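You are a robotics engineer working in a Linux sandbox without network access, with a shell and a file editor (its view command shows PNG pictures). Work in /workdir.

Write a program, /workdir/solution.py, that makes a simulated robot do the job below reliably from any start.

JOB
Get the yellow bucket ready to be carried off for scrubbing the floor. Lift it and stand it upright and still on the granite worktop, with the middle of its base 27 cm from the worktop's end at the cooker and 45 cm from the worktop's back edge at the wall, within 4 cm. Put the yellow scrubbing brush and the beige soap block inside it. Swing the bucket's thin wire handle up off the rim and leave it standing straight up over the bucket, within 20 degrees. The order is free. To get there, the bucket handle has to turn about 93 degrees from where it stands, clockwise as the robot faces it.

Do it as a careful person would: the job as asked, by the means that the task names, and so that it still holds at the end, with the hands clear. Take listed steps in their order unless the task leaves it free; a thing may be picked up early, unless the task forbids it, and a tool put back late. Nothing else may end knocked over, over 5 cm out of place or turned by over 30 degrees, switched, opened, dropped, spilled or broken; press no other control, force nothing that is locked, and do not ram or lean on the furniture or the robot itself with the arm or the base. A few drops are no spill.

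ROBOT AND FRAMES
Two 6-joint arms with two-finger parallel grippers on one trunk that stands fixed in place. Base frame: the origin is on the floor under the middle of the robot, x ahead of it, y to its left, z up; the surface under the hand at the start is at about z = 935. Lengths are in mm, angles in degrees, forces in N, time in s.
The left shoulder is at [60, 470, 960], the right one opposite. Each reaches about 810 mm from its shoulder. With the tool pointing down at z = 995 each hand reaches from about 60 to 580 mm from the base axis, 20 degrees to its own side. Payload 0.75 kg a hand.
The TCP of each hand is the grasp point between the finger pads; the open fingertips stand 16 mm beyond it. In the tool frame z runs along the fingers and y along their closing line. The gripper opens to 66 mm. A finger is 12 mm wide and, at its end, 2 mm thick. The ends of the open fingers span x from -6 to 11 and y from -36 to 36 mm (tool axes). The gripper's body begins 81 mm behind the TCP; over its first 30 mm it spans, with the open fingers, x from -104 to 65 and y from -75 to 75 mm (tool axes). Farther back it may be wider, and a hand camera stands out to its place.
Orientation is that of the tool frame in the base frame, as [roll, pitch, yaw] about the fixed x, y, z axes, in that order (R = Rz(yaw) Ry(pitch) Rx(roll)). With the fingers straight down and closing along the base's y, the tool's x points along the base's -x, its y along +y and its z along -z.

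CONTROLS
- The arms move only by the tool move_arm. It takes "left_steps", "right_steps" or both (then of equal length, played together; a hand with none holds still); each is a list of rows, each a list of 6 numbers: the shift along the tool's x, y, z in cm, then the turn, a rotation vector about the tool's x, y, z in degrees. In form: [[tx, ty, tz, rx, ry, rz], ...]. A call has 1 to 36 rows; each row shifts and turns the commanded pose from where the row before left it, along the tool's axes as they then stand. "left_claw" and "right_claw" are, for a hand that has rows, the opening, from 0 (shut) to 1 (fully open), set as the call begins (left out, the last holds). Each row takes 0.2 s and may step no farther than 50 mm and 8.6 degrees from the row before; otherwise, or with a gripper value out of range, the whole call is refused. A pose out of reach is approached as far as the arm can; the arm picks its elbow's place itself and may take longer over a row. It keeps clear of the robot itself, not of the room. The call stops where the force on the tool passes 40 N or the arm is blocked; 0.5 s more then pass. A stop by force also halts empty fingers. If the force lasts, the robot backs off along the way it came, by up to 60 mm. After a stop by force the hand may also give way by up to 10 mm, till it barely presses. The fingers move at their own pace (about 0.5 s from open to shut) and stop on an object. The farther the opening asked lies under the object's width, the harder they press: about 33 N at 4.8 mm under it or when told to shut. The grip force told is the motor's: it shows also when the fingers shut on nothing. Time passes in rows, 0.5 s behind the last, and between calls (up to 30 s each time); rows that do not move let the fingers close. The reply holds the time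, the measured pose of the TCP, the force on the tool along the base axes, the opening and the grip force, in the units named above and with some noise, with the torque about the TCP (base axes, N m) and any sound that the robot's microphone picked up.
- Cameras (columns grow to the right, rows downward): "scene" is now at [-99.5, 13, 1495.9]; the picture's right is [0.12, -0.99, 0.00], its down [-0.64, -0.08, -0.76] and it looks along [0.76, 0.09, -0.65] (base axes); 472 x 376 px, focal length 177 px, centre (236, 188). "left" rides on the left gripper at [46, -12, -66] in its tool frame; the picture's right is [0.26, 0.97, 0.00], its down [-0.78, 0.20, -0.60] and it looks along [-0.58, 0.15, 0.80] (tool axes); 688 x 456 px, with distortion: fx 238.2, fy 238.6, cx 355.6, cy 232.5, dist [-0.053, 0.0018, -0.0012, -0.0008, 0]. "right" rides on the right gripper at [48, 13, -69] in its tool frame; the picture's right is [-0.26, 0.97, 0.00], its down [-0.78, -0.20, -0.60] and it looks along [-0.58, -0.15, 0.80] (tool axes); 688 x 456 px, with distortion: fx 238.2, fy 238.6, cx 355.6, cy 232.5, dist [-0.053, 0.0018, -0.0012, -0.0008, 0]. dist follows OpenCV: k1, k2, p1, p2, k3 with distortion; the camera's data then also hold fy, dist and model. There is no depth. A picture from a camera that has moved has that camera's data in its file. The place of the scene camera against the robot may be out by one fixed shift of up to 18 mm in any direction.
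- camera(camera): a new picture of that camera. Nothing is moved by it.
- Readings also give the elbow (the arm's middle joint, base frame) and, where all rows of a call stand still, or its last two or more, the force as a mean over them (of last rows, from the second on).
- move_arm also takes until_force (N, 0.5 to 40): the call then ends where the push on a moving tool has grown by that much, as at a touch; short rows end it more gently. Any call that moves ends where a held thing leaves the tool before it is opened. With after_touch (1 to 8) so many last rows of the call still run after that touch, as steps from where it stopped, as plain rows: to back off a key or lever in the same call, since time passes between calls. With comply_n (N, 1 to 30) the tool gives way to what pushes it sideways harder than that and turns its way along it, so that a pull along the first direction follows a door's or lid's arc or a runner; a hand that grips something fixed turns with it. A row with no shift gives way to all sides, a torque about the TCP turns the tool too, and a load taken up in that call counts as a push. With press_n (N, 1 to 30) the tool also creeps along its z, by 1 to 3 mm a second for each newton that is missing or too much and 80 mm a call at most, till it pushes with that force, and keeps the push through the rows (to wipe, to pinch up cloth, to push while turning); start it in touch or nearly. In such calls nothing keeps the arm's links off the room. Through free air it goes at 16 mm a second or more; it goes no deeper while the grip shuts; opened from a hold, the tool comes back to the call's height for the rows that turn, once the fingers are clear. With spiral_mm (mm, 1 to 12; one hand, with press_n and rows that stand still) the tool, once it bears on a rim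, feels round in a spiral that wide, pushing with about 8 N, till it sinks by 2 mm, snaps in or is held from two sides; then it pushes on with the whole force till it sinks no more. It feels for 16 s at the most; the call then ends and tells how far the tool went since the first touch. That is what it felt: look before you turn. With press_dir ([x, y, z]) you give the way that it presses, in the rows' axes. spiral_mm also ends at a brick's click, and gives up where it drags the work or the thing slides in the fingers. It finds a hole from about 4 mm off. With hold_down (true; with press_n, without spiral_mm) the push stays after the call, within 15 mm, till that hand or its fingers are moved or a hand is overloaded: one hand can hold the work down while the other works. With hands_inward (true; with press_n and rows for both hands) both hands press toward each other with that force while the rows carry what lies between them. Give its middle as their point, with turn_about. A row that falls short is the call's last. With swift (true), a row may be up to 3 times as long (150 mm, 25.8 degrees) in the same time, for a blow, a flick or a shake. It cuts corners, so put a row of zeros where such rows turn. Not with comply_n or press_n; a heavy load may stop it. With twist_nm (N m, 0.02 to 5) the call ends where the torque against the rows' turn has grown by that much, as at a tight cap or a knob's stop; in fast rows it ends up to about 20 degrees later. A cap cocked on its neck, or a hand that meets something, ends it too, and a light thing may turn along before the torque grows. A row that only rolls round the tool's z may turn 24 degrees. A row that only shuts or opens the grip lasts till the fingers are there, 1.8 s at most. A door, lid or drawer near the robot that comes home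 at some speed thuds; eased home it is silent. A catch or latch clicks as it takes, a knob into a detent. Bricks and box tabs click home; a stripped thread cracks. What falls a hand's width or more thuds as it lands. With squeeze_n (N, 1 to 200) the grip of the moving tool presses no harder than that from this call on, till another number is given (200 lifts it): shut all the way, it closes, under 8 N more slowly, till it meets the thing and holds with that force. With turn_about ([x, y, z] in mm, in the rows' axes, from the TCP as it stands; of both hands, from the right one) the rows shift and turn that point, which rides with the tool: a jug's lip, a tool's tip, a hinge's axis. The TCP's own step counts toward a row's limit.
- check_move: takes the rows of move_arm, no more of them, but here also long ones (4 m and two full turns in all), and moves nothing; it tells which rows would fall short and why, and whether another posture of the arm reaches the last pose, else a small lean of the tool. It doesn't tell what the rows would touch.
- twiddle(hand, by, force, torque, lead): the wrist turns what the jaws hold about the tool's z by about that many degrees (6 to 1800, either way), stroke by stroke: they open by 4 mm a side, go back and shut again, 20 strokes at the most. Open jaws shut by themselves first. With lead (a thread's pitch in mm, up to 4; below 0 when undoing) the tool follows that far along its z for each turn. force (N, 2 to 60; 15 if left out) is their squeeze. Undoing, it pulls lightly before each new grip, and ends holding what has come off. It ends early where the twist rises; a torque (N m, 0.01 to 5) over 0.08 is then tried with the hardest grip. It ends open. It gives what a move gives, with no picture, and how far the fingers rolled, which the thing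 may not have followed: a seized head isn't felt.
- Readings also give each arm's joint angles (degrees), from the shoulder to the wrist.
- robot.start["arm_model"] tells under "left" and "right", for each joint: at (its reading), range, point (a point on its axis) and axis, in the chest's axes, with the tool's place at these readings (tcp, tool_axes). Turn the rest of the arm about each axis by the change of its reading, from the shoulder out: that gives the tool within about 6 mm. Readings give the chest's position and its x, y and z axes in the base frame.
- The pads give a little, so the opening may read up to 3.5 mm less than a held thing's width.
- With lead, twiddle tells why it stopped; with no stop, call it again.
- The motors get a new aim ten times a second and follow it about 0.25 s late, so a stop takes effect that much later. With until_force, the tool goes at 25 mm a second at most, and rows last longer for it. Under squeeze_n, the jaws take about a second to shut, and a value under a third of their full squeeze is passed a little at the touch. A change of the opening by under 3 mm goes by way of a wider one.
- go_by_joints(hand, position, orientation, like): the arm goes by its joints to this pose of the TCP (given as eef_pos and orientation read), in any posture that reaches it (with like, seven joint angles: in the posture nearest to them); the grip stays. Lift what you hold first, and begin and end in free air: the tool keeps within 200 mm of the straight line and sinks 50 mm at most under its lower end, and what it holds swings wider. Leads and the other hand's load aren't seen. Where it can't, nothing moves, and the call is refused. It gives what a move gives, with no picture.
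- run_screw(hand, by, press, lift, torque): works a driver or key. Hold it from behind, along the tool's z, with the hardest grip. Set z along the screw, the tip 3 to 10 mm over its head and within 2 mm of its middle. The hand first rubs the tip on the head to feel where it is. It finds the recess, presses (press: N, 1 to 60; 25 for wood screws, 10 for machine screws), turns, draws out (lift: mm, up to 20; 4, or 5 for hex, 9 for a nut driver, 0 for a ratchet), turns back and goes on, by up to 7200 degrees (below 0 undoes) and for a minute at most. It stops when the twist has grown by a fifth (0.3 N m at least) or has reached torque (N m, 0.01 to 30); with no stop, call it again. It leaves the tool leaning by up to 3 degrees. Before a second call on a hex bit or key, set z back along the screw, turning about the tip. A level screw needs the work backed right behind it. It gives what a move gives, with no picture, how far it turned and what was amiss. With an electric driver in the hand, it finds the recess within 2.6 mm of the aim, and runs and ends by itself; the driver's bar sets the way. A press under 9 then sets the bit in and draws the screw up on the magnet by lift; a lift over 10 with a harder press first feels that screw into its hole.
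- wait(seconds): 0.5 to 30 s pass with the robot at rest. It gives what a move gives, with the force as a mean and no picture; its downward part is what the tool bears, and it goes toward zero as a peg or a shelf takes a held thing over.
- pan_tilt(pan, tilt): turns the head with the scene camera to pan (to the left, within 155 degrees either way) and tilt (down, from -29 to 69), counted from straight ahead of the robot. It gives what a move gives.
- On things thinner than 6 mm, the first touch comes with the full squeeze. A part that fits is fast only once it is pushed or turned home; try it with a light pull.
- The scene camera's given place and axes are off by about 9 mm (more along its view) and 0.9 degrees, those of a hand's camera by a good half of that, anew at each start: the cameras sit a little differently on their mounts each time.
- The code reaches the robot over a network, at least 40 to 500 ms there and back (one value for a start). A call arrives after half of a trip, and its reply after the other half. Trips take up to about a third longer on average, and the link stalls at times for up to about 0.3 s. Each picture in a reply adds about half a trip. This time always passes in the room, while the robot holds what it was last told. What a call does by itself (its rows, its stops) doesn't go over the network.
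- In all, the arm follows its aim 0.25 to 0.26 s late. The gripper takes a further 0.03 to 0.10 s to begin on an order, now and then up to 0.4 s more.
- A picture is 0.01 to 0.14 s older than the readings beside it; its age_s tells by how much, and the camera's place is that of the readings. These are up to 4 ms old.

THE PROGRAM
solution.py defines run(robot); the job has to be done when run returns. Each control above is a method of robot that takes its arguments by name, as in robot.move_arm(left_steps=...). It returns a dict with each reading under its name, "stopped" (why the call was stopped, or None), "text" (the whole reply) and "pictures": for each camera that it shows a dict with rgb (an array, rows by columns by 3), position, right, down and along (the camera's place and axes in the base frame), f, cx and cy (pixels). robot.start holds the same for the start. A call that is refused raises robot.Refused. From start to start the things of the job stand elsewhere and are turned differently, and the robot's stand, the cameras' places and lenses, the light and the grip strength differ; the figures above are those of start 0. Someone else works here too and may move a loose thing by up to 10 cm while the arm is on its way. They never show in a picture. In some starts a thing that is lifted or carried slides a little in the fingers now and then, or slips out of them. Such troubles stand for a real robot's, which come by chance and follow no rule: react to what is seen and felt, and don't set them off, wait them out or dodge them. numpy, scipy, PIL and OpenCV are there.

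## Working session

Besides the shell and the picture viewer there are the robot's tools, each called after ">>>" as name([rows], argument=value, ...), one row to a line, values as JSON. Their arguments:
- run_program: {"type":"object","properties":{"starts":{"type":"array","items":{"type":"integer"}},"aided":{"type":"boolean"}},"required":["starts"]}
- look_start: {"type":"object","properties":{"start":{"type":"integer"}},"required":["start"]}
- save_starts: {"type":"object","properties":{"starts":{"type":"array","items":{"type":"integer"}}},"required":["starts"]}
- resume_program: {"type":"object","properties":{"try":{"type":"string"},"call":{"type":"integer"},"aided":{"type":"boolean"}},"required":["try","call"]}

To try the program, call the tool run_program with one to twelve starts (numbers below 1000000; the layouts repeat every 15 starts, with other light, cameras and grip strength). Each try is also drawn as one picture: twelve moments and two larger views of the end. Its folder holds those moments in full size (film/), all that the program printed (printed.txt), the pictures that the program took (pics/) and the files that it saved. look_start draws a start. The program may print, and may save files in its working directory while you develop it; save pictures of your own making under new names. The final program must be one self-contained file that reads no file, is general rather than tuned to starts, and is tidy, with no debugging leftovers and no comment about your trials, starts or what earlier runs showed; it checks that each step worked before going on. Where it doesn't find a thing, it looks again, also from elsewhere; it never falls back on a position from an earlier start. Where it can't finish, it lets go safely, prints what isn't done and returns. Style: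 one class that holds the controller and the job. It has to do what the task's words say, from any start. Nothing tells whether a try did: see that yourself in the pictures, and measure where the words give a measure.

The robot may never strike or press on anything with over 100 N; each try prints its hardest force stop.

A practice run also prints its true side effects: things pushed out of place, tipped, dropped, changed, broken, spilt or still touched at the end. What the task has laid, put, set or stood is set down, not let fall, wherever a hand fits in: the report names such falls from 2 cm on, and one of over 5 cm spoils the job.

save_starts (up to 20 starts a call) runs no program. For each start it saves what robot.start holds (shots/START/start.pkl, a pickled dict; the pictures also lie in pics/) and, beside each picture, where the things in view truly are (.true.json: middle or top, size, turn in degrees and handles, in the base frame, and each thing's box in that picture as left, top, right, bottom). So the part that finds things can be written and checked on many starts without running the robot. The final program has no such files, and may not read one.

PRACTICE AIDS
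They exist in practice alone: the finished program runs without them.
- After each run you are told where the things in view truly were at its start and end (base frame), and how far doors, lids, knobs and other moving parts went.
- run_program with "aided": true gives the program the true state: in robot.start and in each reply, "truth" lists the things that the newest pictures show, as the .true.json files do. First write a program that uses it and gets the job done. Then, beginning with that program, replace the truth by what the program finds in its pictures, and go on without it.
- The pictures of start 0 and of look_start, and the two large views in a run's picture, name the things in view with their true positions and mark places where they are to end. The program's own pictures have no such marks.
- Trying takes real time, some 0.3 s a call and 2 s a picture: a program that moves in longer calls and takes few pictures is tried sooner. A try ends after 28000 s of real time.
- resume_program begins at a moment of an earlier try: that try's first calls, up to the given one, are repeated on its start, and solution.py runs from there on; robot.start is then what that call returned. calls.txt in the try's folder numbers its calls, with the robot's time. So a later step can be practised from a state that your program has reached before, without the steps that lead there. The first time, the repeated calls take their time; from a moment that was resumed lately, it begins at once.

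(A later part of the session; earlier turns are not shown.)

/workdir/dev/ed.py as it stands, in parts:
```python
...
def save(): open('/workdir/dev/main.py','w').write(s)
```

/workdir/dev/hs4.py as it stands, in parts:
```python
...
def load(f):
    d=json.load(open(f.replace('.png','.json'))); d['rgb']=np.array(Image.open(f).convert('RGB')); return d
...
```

>>> run_program(starts=[4516,4517,4518,4519,4520,4521,4522])

```text
start 4516: the program ran to its end; ended at 187 s after 102 calls; force stops 0; side effects: none; picture: runs/038_start4516/film.png
truly, at the start (base frame, mm): bucket middle [543.0, -84.0, 1055.0], turned -90.0 degrees; far worktop top [460.0, 170.0, 949.0], turned -90.0 degrees; scrubbing brush middle [543.0, 310.0, 991.0], turned -1.0 degrees; soap block middle [385.0, 255.0, 968.0], turned -176.0 degrees; bucket handle middle [437.0, -85.0, 1139.0], turned to 93.0 degrees (shut 93.0, open -93.0); front left burner knob middle [268.0, -473.0, 832.0], turned to 0.0 degrees (shut 0.0, open 180.0); back left burner knob middle [268.0, -545.0, 832.0], turned to 0.0 degrees (shut 0.0, open 180.0); oven dial middle [268.0, -340.0, 832.0], turned to 0.0 degrees (shut 0.0, open 240.0); cooker glass lid middle [492.0, -675.0, 940.0], turned to -0.0 degrees (shut 0.0, open 90.0); middle burner knob middle [268.0, -618.0, 832.0], turned to 0.0 degrees (shut 0.0, open 180.0); coffee cup middle [692.0, 636.0, 1196.0], turned 71.0 degrees
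truly, at the end (base frame, mm): bucket middle [455.0, 51.0, 1055.0], turned -115.0 degrees; far worktop top [460.0, 170.0, 949.0], turned -90.0 degrees; scrubbing brush middle [464.0, 54.0, 1032.0], turned -51.0 degrees; soap block middle [457.0, 54.0, 971.0], turned 129.0 degrees; bucket handle middle [457.0, 50.0, 1251.0], turned to -0.7 degrees (shut 93.0, open -93.0); front left burner knob middle [268.0, -473.0, 832.0], turned to 0.0 degrees (shut 0.0, open 180.0); back left burner knob middle [268.0, -545.0, 832.0], turned to 0.0 degrees (shut 0.0, open 180.0); oven dial middle [268.0, -340.0, 832.0], turned to 0.0 degrees (shut 0.0, open 240.0); cooker glass lid middle [492.0, -675.0, 940.0], turned to -0.0 degrees (shut 0.0, open 90.0); middle burner knob middle [268.0, -618.0, 832.0], turned to 0.0 degrees (shut 0.0, open 180.0); coffee cup middle [692.0, 636.0, 1196.0], turned 71.0 degrees
truly, parts that move: bucket handle turns from 93 (shut) to -93 (open) degrees: 93 at the start, -0.8 to 93 on the way, -0.7 at the end; front left burner knob turns from 0 (shut) to 180 (open) degrees: 0 at the start, 0 to 0 on the way, 0 at the end; back left burner knob turns from 0 (shut) to 180 (open) degrees: 0 at the start, 0 to 0 on the way, 0 at the end; oven dial turns from 0 (shut) to 240 (open) degrees: 0 at the start, 0 to 0 on the way, 0 at the end; cooker glass lid turns from 0 (shut) to 90 (open) degrees: -0 at the start, -0 to -0 on the way, -0 at the end; middle burner knob turns from 0 (shut) to 180 (open) degrees: 0 at the start, 0 to 0 on the way, 0 at the end; top green drawer slides from 0 (shut) to 390 (open) mm: 0 at the start, 0 to 0 on the way, 0 at the end
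The bucket stands ready.

start 4517: the program ran to its end; ended at 252 s after 113 calls; force stops 0; side effects: none; picture: runs/038_start4517/film.png
truly, at the start (base frame, mm): bucket middle [523.0, -45.0, 1055.0], turned -74.0 degrees; far worktop top [510.0, 170.0, 949.0], turned -90.0 degrees; scrubbing brush middle [579.0, 289.0, 991.0], turned -34.0 degrees; soap block middle [386.0, 355.0, 968.0], turned 180.0 degrees; bucket handle middle [421.0, -74.0, 1139.0], turned to 93.0 degrees (shut 93.0, open -93.0); front left burner knob middle [318.0, -473.0, 832.0], turned to 0.0 degrees (shut 0.0, open 180.0); back left burner knob middle [318.0, -545.0, 832.0], turned to 0.0 degrees (shut 0.0, open 180.0); oven dial middle [318.0, -340.0, 832.0], turned to 0.0 degrees (shut 0.0, open 240.0); middle burner knob middle [318.0, -618.0, 832.0], turned to 0.0 degrees (shut 0.0, open 180.0); cooker glass lid middle [542.0, -675.0, 940.0], turned to -0.0 degrees (shut 0.0, open 90.0); oven light button middle [323.0, -750.0, 850.0], slid to -0.0 (shut 0.0, open 3.0)
truly, at the end (base frame, mm): bucket middle [505.0, 45.0, 1055.0], turned -118.0 degrees; far worktop top [510.0, 170.0, 949.0], turned -90.0 degrees; scrubbing brush middle [500.0, 45.0, 1032.0], turned -42.0 degrees; bucket handle middle [504.0, 45.0, 1251.0], turned to 0.7 degrees (shut 93.0, open -93.0); front left burner knob middle [318.0, -473.0, 832.0], turned to 0.0 degrees (shut 0.0, open 180.0); back left burner knob middle [318.0, -545.0, 832.0], turned to 0.0 degrees (shut 0.0, open 180.0); oven dial middle [318.0, -340.0, 832.0], turned to 0.0 degrees (shut 0.0, open 240.0); middle burner knob middle [318.0, -618.0, 832.0], turned to 0.0 degrees (shut 0.0, open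 180.0); cooker glass lid middle [542.0, -675.0, 940.0], turned to -0.0 degrees (shut 0.0, open 90.0); oven light button middle [323.0, -750.0, 850.0], slid to -0.0 (shut 0.0, open 3.0)
truly, parts that move: bucket handle turns from 93 (shut) to -93 (open) degrees: 93 at the start, -4.8 to 93 on the way, 0.7 at the end; front left burner knob turns from 0 (shut) to 180 (open) degrees: 0 at the start, 0 to 0 on the way, 0 at the end; back left burner knob turns from 0 (shut) to 180 (open) degrees: 0 at the start, 0 to 0 on the way, 0 at the end; oven dial turns from 0 (shut) to 240 (open) degrees: 0 at the start, 0 to 0 on the way, 0 at the end; middle burner knob turns from 0 (shut) to 180 (open) degrees: 0 at the start, 0 to 0 on the way, 0 at the end; cooker glass lid turns from 0 (shut) to 90 (open) degrees: -0 at the start, -0 to -0 on the way, -0 at the end; oven light button slides from 0 (shut) to 3 (open) mm: -0 at the start, -0 to -0 on the way, -0 at the end; top green drawer slides from 0 (shut) to 390 (open) mm: 0 at the start, 0 to 0 on the way, 0 at the end
The bucket stands ready.

start 4518: the program ran to its end; ended at 217 s after 116 calls; force stops 0; side effects: none; picture: runs/038_start4518/film.png
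truly, at the start (base frame, mm): bucket middle [479.0, -122.0, 1055.0], turned 91.0 degrees; far worktop top [510.0, 170.0, 949.0], turned -90.0 degrees; scrubbing brush middle [527.0, 330.0, 991.0], turned -162.0 degrees; soap block middle [373.0, 265.0, 968.0], turned -164.0 degrees; front left burner knob middle [318.0, -473.0, 832.0], turned to 0.0 degrees (shut 0.0, open 180.0); back left burner knob middle [318.0, -545.0, 832.0], turned to 0.0 degrees (shut 0.0, open 180.0); oven dial middle [318.0, -340.0, 832.0], turned to 0.0 degrees (shut 0.0, open 240.0); middle burner knob middle [318.0, -618.0, 832.0], turned to 0.0 degrees (shut 0.0, open 180.0); cooker glass lid middle [542.0, -675.0, 940.0], turned to -0.0 degrees (shut 0.0, open 90.0); oven light button middle [323.0, -750.0, 850.0], slid to -0.0 (shut 0.0, open 3.0)
truly, at the end (base frame, mm): bucket middle [504.0, 45.0, 1055.0], turned -152.0 degrees; far worktop top [510.0, 170.0, 949.0], turned -90.0 degrees; scrubbing brush middle [503.0, 49.0, 1032.0], turned 136.0 degrees; bucket handle middle [502.0, 49.0, 1251.0], turned to 2.2 degrees (shut 93.0, open -93.0); front left burner knob middle [318.0, -473.0, 832.0], turned to 0.0 degrees (shut 0.0, open 180.0); back left burner knob middle [318.0, -545.0, 832.0], turned to 0.0 degrees (shut 0.0, open 180.0); oven dial middle [318.0, -340.0, 832.0], turned to 0.0 degrees (shut 0.0, open 240.0); middle burner knob middle [318.0, -618.0, 832.0], turned to 0.0 degrees (shut 0.0, open 180.0); cooker glass lid middle [542.0, -675.0, 940.0], turned to -0.0 degrees (shut 0.0, open 90.0); oven light button middle [323.0, -750.0, 850.0], slid to -0.0 (shut 0.0, open 3.0)
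truly, parts that move: front left burner knob turns from 0 (shut) to 180 (open) degrees: 0 at the start, 0 to 0 on the way, 0 at the end; back left burner knob turns from 0 (shut) to 180 (open) degrees: 0 at the start, 0 to 0 on the way, 0 at the end; oven dial turns from 0 (shut) to 240 (open) degrees: 0 at the start, 0 to 0 on the way, 0 at the end; middle burner knob turns from 0 (shut) to 180 (open) degrees: 0 at the start, 0 to 0 on the way, 0 at the end; cooker glass lid turns from 0 (shut) to 90 (open) degrees: -0 at the start, -0 to -0 on the way, -0 at the end; oven light button slides from 0 (shut) to 3 (open) mm: -0 at the start, -0 to -0 on the way, -0 at the end; bucket handle turns from 93 (shut) to -93 (open) degrees: 93 at the start, 0.3 to 93 on the way, 2.2 at the end; top green drawer slides from 0 (shut) to 390 (open) mm: 0 at the start, 0 to 0 on the way, 0 at the end
The bucket stands ready.

start 4519: the program ran to its end; ended at 236 s after 132 calls; force stops 0; side effects: none; picture: runs/038_start4519/film.png
truly, at the start (base frame, mm): bucket middle [503.0, -98.0, 1055.0], turned 80.0 degrees; far worktop top [510.0, 170.0, 949.0], turned -90.0 degrees; scrubbing brush middle [652.0, 336.0, 991.0], turned 25.0 degrees; soap block middle [483.0, 268.0, 968.0], turned -42.0 degrees; front left burner knob middle [318.0, -473.0, 832.0], turned to 0.0 degrees (shut 0.0, open 180.0); back left burner knob middle [318.0, -545.0, 832.0], turned to 0.0 degrees (shut 0.0, open 180.0); oven dial middle [318.0, -340.0, 832.0], turned to 0.0 degrees (shut 0.0, open 240.0); middle burner knob middle [318.0, -618.0, 832.0], turned to 0.0 degrees (shut 0.0, open 180.0); cooker glass lid middle [542.0, -675.0, 940.0], turned to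 -0.0 degrees (shut 0.0, open 90.0); oven light button middle [323.0, -750.0, 850.0], slid to -0.0 (shut 0.0, open 3.0)
truly, at the end (base frame, mm): bucket middle [507.0, 49.0, 1055.0], turned -167.0 degrees; far worktop top [510.0, 170.0, 949.0], turned -90.0 degrees; scrubbing brush middle [496.0, 42.0, 1032.0], turned -48.0 degrees; soap block middle [507.0, 51.0, 971.0], turned -45.0 degrees; bucket handle middle [508.0, 44.0, 1251.0], turned to -2.9 degrees (shut 93.0, open -93.0); front left burner knob middle [318.0, -473.0, 832.0], turned to 0.0 degrees (shut 0.0, open 180.0); back left burner knob middle [318.0, -545.0, 832.0], turned to 0.0 degrees (shut 0.0, open 180.0); oven dial middle [318.0, -340.0, 832.0], turned to 0.0 degrees (shut 0.0, open 240.0); middle burner knob middle [318.0, -618.0, 832.0], turned to 0.0 degrees (shut 0.0, open 180.0); cooker glass lid middle [542.0, -675.0, 940.0], turned to -0.0 degrees (shut 0.0, open 90.0); oven light button middle [323.0, -750.0, 850.0], slid to -0.0 (shut 0.0, open 3.0)
truly, parts that move: front left burner knob turns from 0 (shut) to 180 (open) degrees: 0 at the start, 0 to 0 on the way, 0 at the end; back left burner knob turns from 0 (shut) to 180 (open) degrees: 0 at the start, 0 to 0 on the way, 0 at the end; oven dial turns from 0 (shut) to 240 (open) degrees: 0 at the start, 0 to 0 on the way, 0 at the end; middle burner knob turns from 0 (shut) to 180 (open) degrees: 0 at the start, 0 to 0 on the way, 0 at the end; cooker glass lid turns from 0 (shut) to 90 (open) degrees: -0 at the start, -0 to -0 on the way, -0 at the end; oven light button slides from 0 (shut) to 3 (open) mm: -0 at the start, -0 to -0 on the way, -0 at the end; bucket handle turns from 93 (shut) to -93 (open) degrees: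 93 at the start, -2.9 to 93 on the way, -2.9 at the end; top green drawer slides from 0 (shut) to 390 (open) mm: 0 at the start, 0 to 0 on the way, 0 at the end
Trying again: no hand can carry the bucket by its rim
The bucket stands ready.

start 4520: the program ran to its end; ended at 230 s after 110 calls; force stops 0; side effects: none; picture: runs/038_start4520/film.png
truly, at the start (base frame, mm): bucket middle [487.0, -47.0, 1055.0], turned 7.0 degrees; far worktop top [510.0, 170.0, 949.0], turned -90.0 degrees; scrubbing brush middle [548.0, 410.0, 991.0], turned 62.0 degrees; soap block middle [406.0, 262.0, 968.0], turned 145.0 degrees; bucket handle middle [500.0, -152.0, 1139.0], turned to 93.0 degrees (shut 93.0, open -93.0); front left burner knob middle [318.0, -473.0, 832.0], turned to 0.0 degrees (shut 0.0, open 180.0); back left burner knob middle [318.0, -545.0, 832.0], turned to 0.0 degrees (shut 0.0, open 180.0); oven dial middle [318.0, -340.0, 832.0], turned to 0.0 degrees (shut 0.0, open 240.0); middle burner knob middle [318.0, -618.0, 832.0], turned to 0.0 degrees (shut 0.0, open 180.0); cooker glass lid middle [542.0, -675.0, 940.0], turned to -0.0 degrees (shut 0.0, open 90.0); oven light button middle [323.0, -750.0, 850.0], slid to -0.0 (shut 0.0, open 3.0)
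truly, at the end (base frame, mm): bucket middle [504.0, 48.0, 1055.0], turned -105.0 degrees; far worktop top [510.0, 170.0, 949.0], turned -90.0 degrees; scrubbing brush middle [507.0, 52.0, 1032.0], turned -66.0 degrees; soap block middle [510.0, 50.0, 971.0], turned 114.0 degrees; bucket handle middle [511.0, 46.0, 1251.0], turned to -4.1 degrees (shut 93.0, open -93.0); front left burner knob middle [318.0, -473.0, 832.0], turned to 0.0 degrees (shut 0.0, open 180.0); back left burner knob middle [318.0, -545.0, 832.0], turned to 0.0 degrees (shut 0.0, open 180.0); oven dial middle [318.0, -340.0, 832.0], turned to 0.0 degrees (shut 0.0, open 240.0); middle burner knob middle [318.0, -618.0, 832.0], turned to 0.0 degrees (shut 0.0, open 180.0); cooker glass lid middle [542.0, -675.0, 940.0], turned to -0.0 degrees (shut 0.0, open 90.0); oven light button middle [323.0, -750.0, 850.0], slid to -0.0 (shut 0.0, open 3.0)
truly, parts that move: bucket handle turns from 93 (shut) to -93 (open) degrees: 93 at the start, -4.1 to 93 on the way, -4.1 at the end; front left burner knob turns from 0 (shut) to 180 (open) degrees: 0 at the start, 0 to 0 on the way, 0 at the end; back left burner knob turns from 0 (shut) to 180 (open) degrees: 0 at the start, 0 to 0 on the way, 0 at the end; oven dial turns from 0 (shut) to 240 (open) degrees: 0 at the start, 0 to 0 on the way, 0 at the end; middle burner knob turns from 0 (shut) to 180 (open) degrees: 0 at the start, 0 to 0 on the way, 0 at the end; cooker glass lid turns from 0 (shut) to 90 (open) degrees: -0 at the start, -0 to -0 on the way, -0 at the end; oven light button slides from 0 (shut) to 3 (open) mm: -0 at the start, -0 to -0 on the way, -0 at the end; top green drawer slides from 0 (shut) to 390 (open) mm: 0 at the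 start, 0 to 0 on the way, 0 at the end
The bucket stands ready.

start 4521: the program ran to its end; ended at 221 s after 98 calls; force stops 0; side effects: none; picture: runs/038_start4521/film.png
truly, at the start (base frame, mm): bucket middle [502.0, -136.0, 1055.0], turned 80.0 degrees; far worktop top [460.0, 120.0, 949.0], turned -90.0 degrees; scrubbing brush middle [571.0, 310.0, 991.0], turned -116.0 degrees; soap block middle [419.0, 319.0, 968.0], turned -143.0 degrees; front left burner knob middle [268.0, -523.0, 832.0], turned to 0.0 degrees (shut 0.0, open 180.0); oven dial middle [268.0, -390.0, 832.0], turned to 0.0 degrees (shut 0.0, open 240.0); back left burner knob middle [268.0, -595.0, 832.0], turned to 0.0 degrees (shut 0.0, open 180.0); middle burner knob middle [268.0, -668.0, 832.0], turned to 0.0 degrees (shut 0.0, open 180.0); cooker glass lid middle [492.0, -725.0, 940.0], turned to -0.0 degrees (shut 0.0, open 90.0); coffee cup middle [692.0, 586.0, 1196.0], turned 71.0 degrees; coffee cup middle [691.0, 619.0, 1051.0], turned 7.0 degrees; microwave time dial middle [621.0, 763.0, 1119.0], turned to -0.0 degrees (shut 0.0, open 330.0)
truly, at the end (base frame, mm): bucket middle [438.0, -8.0, 1055.0], turned 180.0 degrees; far worktop top [460.0, 120.0, 949.0], turned -90.0 degrees; scrubbing brush middle [435.0, -4.0, 1032.0], turned 135.0 degrees; soap block middle [434.0, -4.0, 971.0], turned 133.0 degrees; bucket handle middle [438.0, -8.0, 1251.0], turned to 0.4 degrees (shut 93.0, open -93.0); front left burner knob middle [268.0, -523.0, 832.0], turned to 0.0 degrees (shut 0.0, open 180.0); oven dial middle [268.0, -390.0, 832.0], turned to 0.0 degrees (shut 0.0, open 240.0); back left burner knob middle [268.0, -595.0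, 832.0], turned to 0.0 degrees (shut 0.0, open 180.0); middle burner knob middle [268.0, -668.0, 832.0], turned to 0.0 degrees (shut 0.0, open 180.0); cooker glass lid middle [492.0, -725.0, 940.0], turned to -0.0 degrees (shut 0.0, open 90.0); coffee cup middle [692.0, 586.0, 1196.0], turned 71.0 degrees; coffee cup middle [691.0, 619.0, 1051.0], turned 7.0 degrees
truly, parts that move: front left burner knob turns from 0 (shut) to 180 (open) degrees: 0 at the start, 0 to 0 on the way, 0 at the end; oven dial turns from 0 (shut) to 240 (open) degrees: 0 at the start, 0 to 0 on the way, 0 at the end; back left burner knob turns from 0 (shut) to 180 (open) degrees: 0 at the start, 0 to 0 on the way, 0 at the end; middle burner knob turns from 0 (shut) to 180 (open) degrees: 0 at the start, 0 to 0 on the way, 0 at the end; cooker glass lid turns from 0 (shut) to 90 (open) degrees: -0 at the start, -0 to -0 on the way, -0 at the end; microwave time dial turns from 0 (shut) to 330 (open) degrees: -0 at the start, -0 to -0 on the way, -0 at the end; bucket handle turns from 93 (shut) to -93 (open) degrees: 93 at the start, 0.4 to 93 on the way, 0.4 at the end; top green drawer slides from 0 (shut) to 390 (open) mm: 0 at the start, 0 to 0 on the way, 0 at the end
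The bucket stands ready.

start 4522: the program ran to its end; ended at 190 s after 106 calls; force stops 0; side effects: none; picture: runs/038_start4522/film.png
truly, at the start (base frame, mm): bucket middle [381.0, -35.0, 1055.0], turned 76.0 degrees; far worktop top [460.0, 220.0, 949.0], turned -90.0 degrees; scrubbing brush middle [505.0, 462.0, 991.0], turned 56.0 degrees; soap block middle [314.0, 333.0, 968.0], turned -60.0 degrees; back left burner knob middle [268.0, -495.0, 832.0], turned to 0.0 degrees (shut 0.0, open 180.0); cooker glass lid middle [492.0, -625.0, 940.0], turned to -0.0 degrees (shut 0.0, open 90.0); front left burner knob middle [268.0, -423.0, 832.0], turned to 0.0 degrees (shut 0.0, open 180.0); middle burner knob middle [268.0, -568.0, 832.0], turned to 0.0 degrees (shut 0.0, open 180.0); oven dial middle [268.0, -290.0, 832.0], turned to 0.0 degrees (shut 0.0, open 240.0); coffee cup middle [692.0, 686.0, 1196.0], turned 71.0 degrees
truly, at the end (base frame, mm): bucket middle [453.0, 106.0, 1055.0], turned 167.0 degrees; far worktop top [460.0, 220.0, 949.0], turned -90.0 degrees; scrubbing brush middle [456.0, 107.0, 1032.0], turned -48.0 degrees; soap block middle [449.0, 106.0, 971.0], turned 132.0 degrees; bucket handle middle [451.0, 99.0, 1251.0], turned to -3.9 degrees (shut 93.0, open -93.0); back left burner knob middle [268.0, -495.0, 832.0], turned to 0.0 degrees (shut 0.0, open 180.0); cooker glass lid middle [492.0, -625.0, 940.0], turned to -0.0 degrees (shut 0.0, open 90.0); front left burner knob middle [268.0, -423.0, 832.0], turned to 0.0 degrees (shut 0.0, open 180.0); middle burner knob middle [268.0, -568.0, 832.0], turned to 0.0 degrees (shut 0.0, open 180.0); oven dial middle [268.0, -290.0, 832.0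], turned to 0.0 degrees (shut 0.0, open 240.0); coffee cup middle [692.0, 686.0, 1196.0], turned 71.0 degrees
truly, parts that move: back left burner knob turns from 0 (shut) to 180 (open) degrees: 0 at the start, 0 to 0 on the way, 0 at the end; cooker glass lid turns from 0 (shut) to 90 (open) degrees: -0 at the start, -0 to -0 on the way, -0 at the end; front left burner knob turns from 0 (shut) to 180 (open) degrees: 0 at the start, 0 to 0 on the way, 0 at the end; middle burner knob turns from 0 (shut) to 180 (open) degrees: 0 at the start, 0 to 0 on the way, 0 at the end; oven dial turns from 0 (shut) to 240 (open) degrees: 0 at the start, 0 to 0 on the way, 0 at the end; bucket handle turns from 93 (shut) to -93 (open) degrees: 93 at the start, -3.9 to 93 on the way, -3.9 at the end; top green drawer slides from 0 (shut) to 390 (open) mm: 0 at the start, 0 to 0 on the way, 0 at the end
The bucket stands ready.
```

View /workdir/runs/037_start4511/film.png

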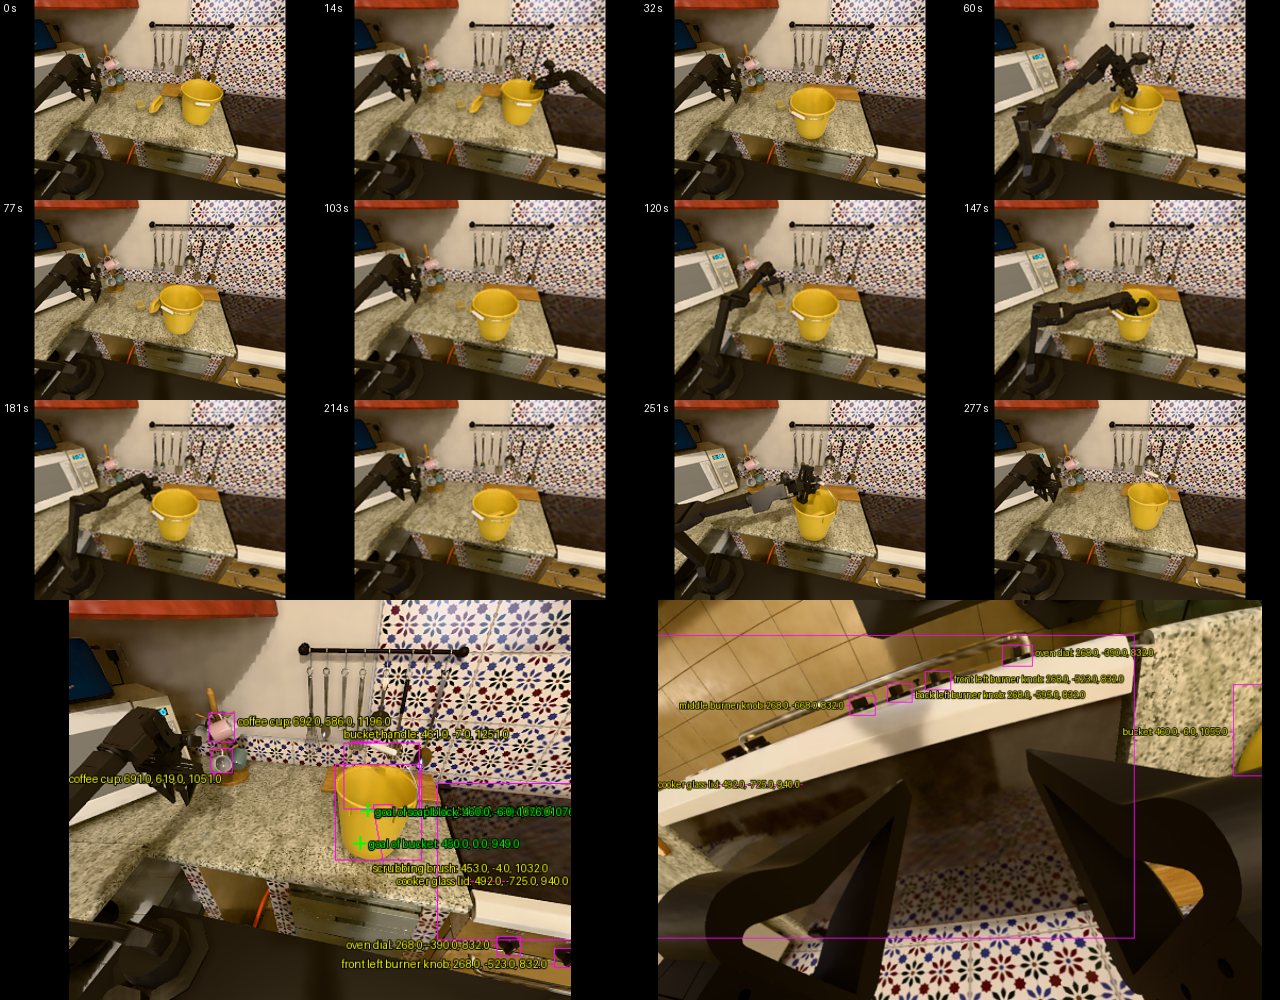

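```bash
cd /workdir/runs && head -c 600 037_start4508/calls.txt; echo; cat > ../dev/inside.py <<'EOF'
import glob,json,sys,numpy as np
from PIL import Image, ImageDraw
rows=[]
for r in sys.argv[1:]:
    d=glob.glob(f'/workdir/runs/*_start{r}')[-1]
    ps=[]
    for f in sorted(glob.glob(d+'/pics/*_left.json')):
        j=json.load(open(f)); n=int(f.split('/')[-1][:3]); ps.append((n,j,f[:-4]+'png'))
    pairs=[b for a,b in zip(ps,ps[1:]) if b[0]==a[0]+1 and b[1]['position'][2]>1240]
    rows.append((r,[pairs[1],pairs[-1]]))
W,H=344,228
im=Image.new('RGB',(W*4,H*((len(rows)+1)//2)))
for i,(r,ps) in enumerate(rows):
    for k,(n,j,f) in enumerate(ps):
        t=Image.open(f).crop((130,40,580,340)).resize((W,H)); ImageDraw.Draw(t).text((4,4),f'{r} call {n}',fill=(255,0,0))
        im.paste(t,((i%2*2+k)*W,i//2*H))
im.save('/workdir/dev/inside.png')
EOF
python ../dev/inside.py 4510 4511 4512 4515 4517 4518
```

```text
1 0.1 s camera
2 0.2 s camera
3 0.4 s camera
4 8.4 s move_arm
5 8.6 s camera
6 10.1 s move_arm
7 10.1 s camera
8 12.1 s move_arm
9 14.0 s move_arm
10 15.4 s move_arm
11 19.4 s move_arm
12 21.7 s move_arm
13 23.7 s move_arm
14 25.7 s move_arm
15 33.6 s move_arm
16 37.0 s move_arm
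17 37.1 s camera
18 45.8 s move_arm
19 45.9 s camera
20 47.4 s move_arm
21 48.4 s move_arm
22 49.4 s move_arm
23 49.5 s camera
24 51.4 s move_arm
25 53.2 s move_arm
26 54.6 s move_arm
27 60.2 s move_arm
28 62.5 s move_arm
29 65.1 s move_arm
30 67.1 s move_arm
31 73.2 s move_arm
32 73.4 s camera
33 79.5 s move_arm
34 79
```

View /workdir/dev/inside.png

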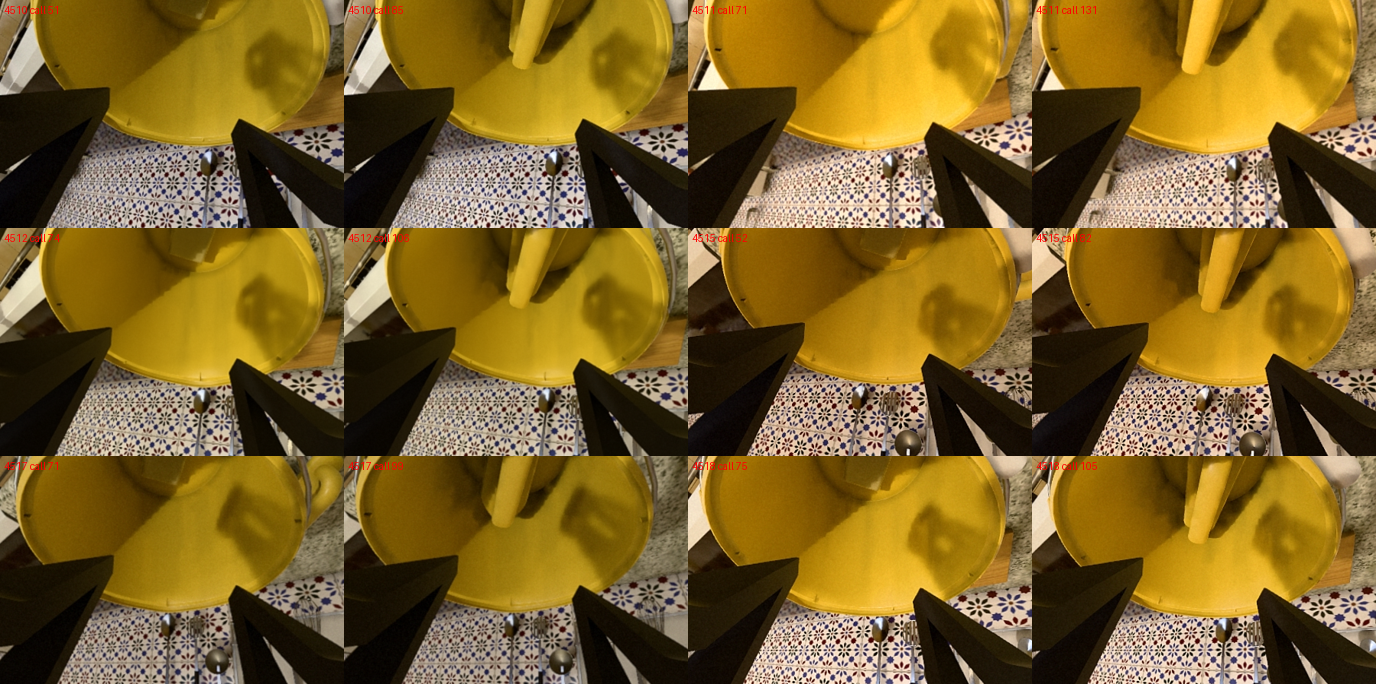

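View /workdir/runs/037_start4508/film.png

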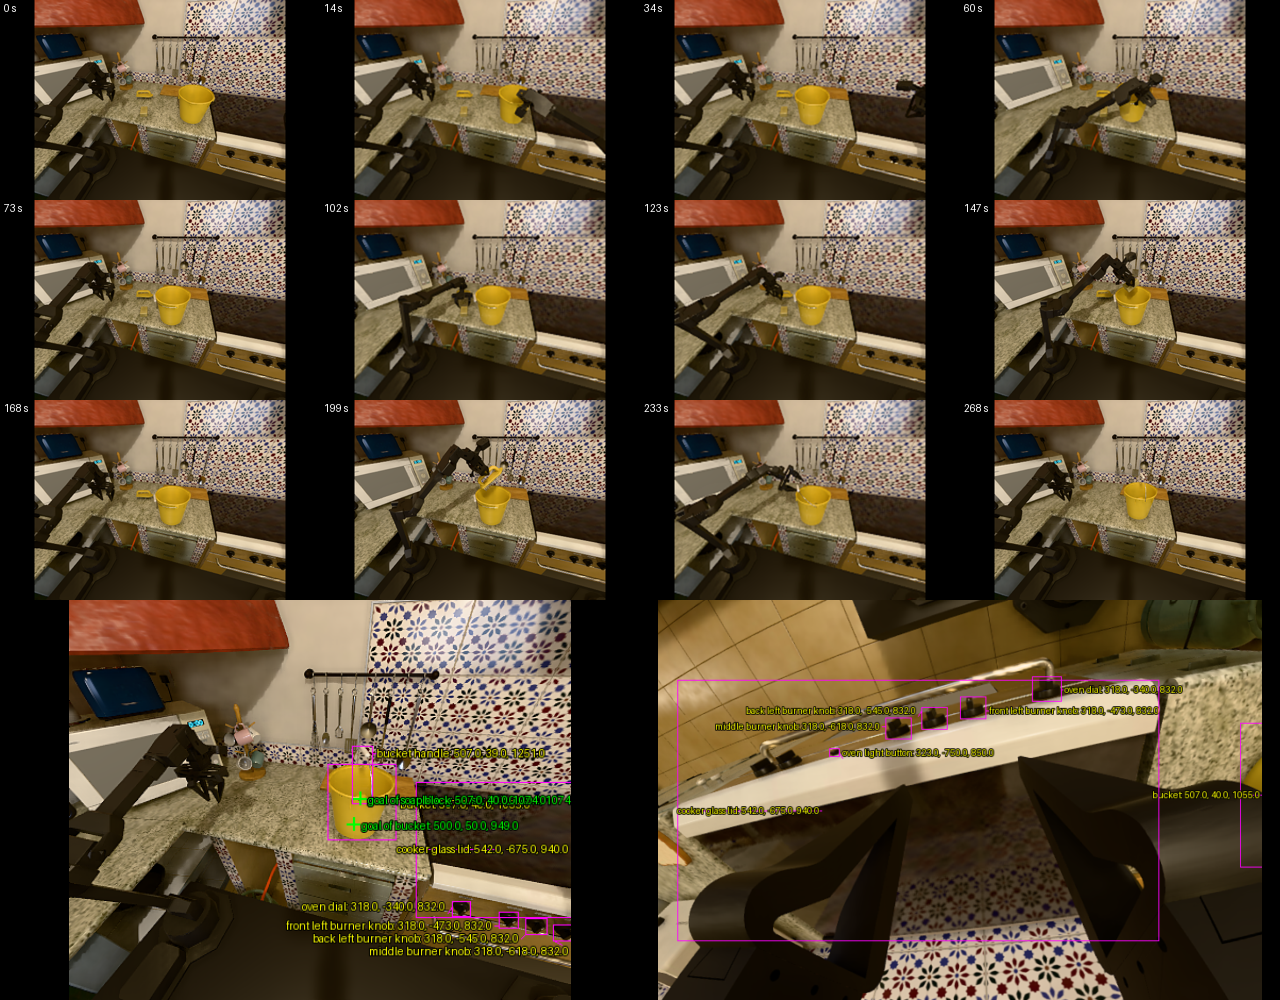

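```bash
cd /workdir/runs && cat > ../dev/inside.py <<'EOF'
import glob,json,sys,numpy as np
from PIL import Image, ImageDraw
rows=[]
for r in sys.argv[1:]:
    d=glob.glob(f'/workdir/runs/*_start{r}')[-1]
    calls=[l.split()[-1] for l in open(d+'/calls.txt')]
    ps=[(int(f.split('/')[-1][:3]),f) for f in sorted(glob.glob(d+'/pics/*_left.png'))]
    pairs=[b for a,b in zip(ps,ps[1:]) if b[0]==a[0]+1 and json.load(open(b[1][:-3]+'json'))['position'][2]>1240 and a[0]>8]
    print(r,[p[0] for p in pairs]); rows.append((r,pairs[-5:]))
W,H=250,150
im=Image.new('RGB',(W*5,H*len(rows)))
for i,(r,ps) in enumerate(rows):
    for k,(n,f) in enumerate(ps):
        t=Image.open(f).crop((235,0,485,150)); ImageDraw.Draw(t).text((4,136),f'{r} pic {n}',fill=(255,0,0))
        im.paste(t,(k*W,i*H))
im.save('/workdir/dev/inside.png')
EOF
python ../dev/inside.py 4510 4511 4512 4515 4517 4518
```

```text
4510 [25, 51, 58, 85]
4511 [25, 71, 98, 103, 131]
4512 [47, 74, 79, 106]
4515 [28, 52, 59, 82]
4517 [46, 71, 76, 99]
4518 [46, 75, 80, 105]
```

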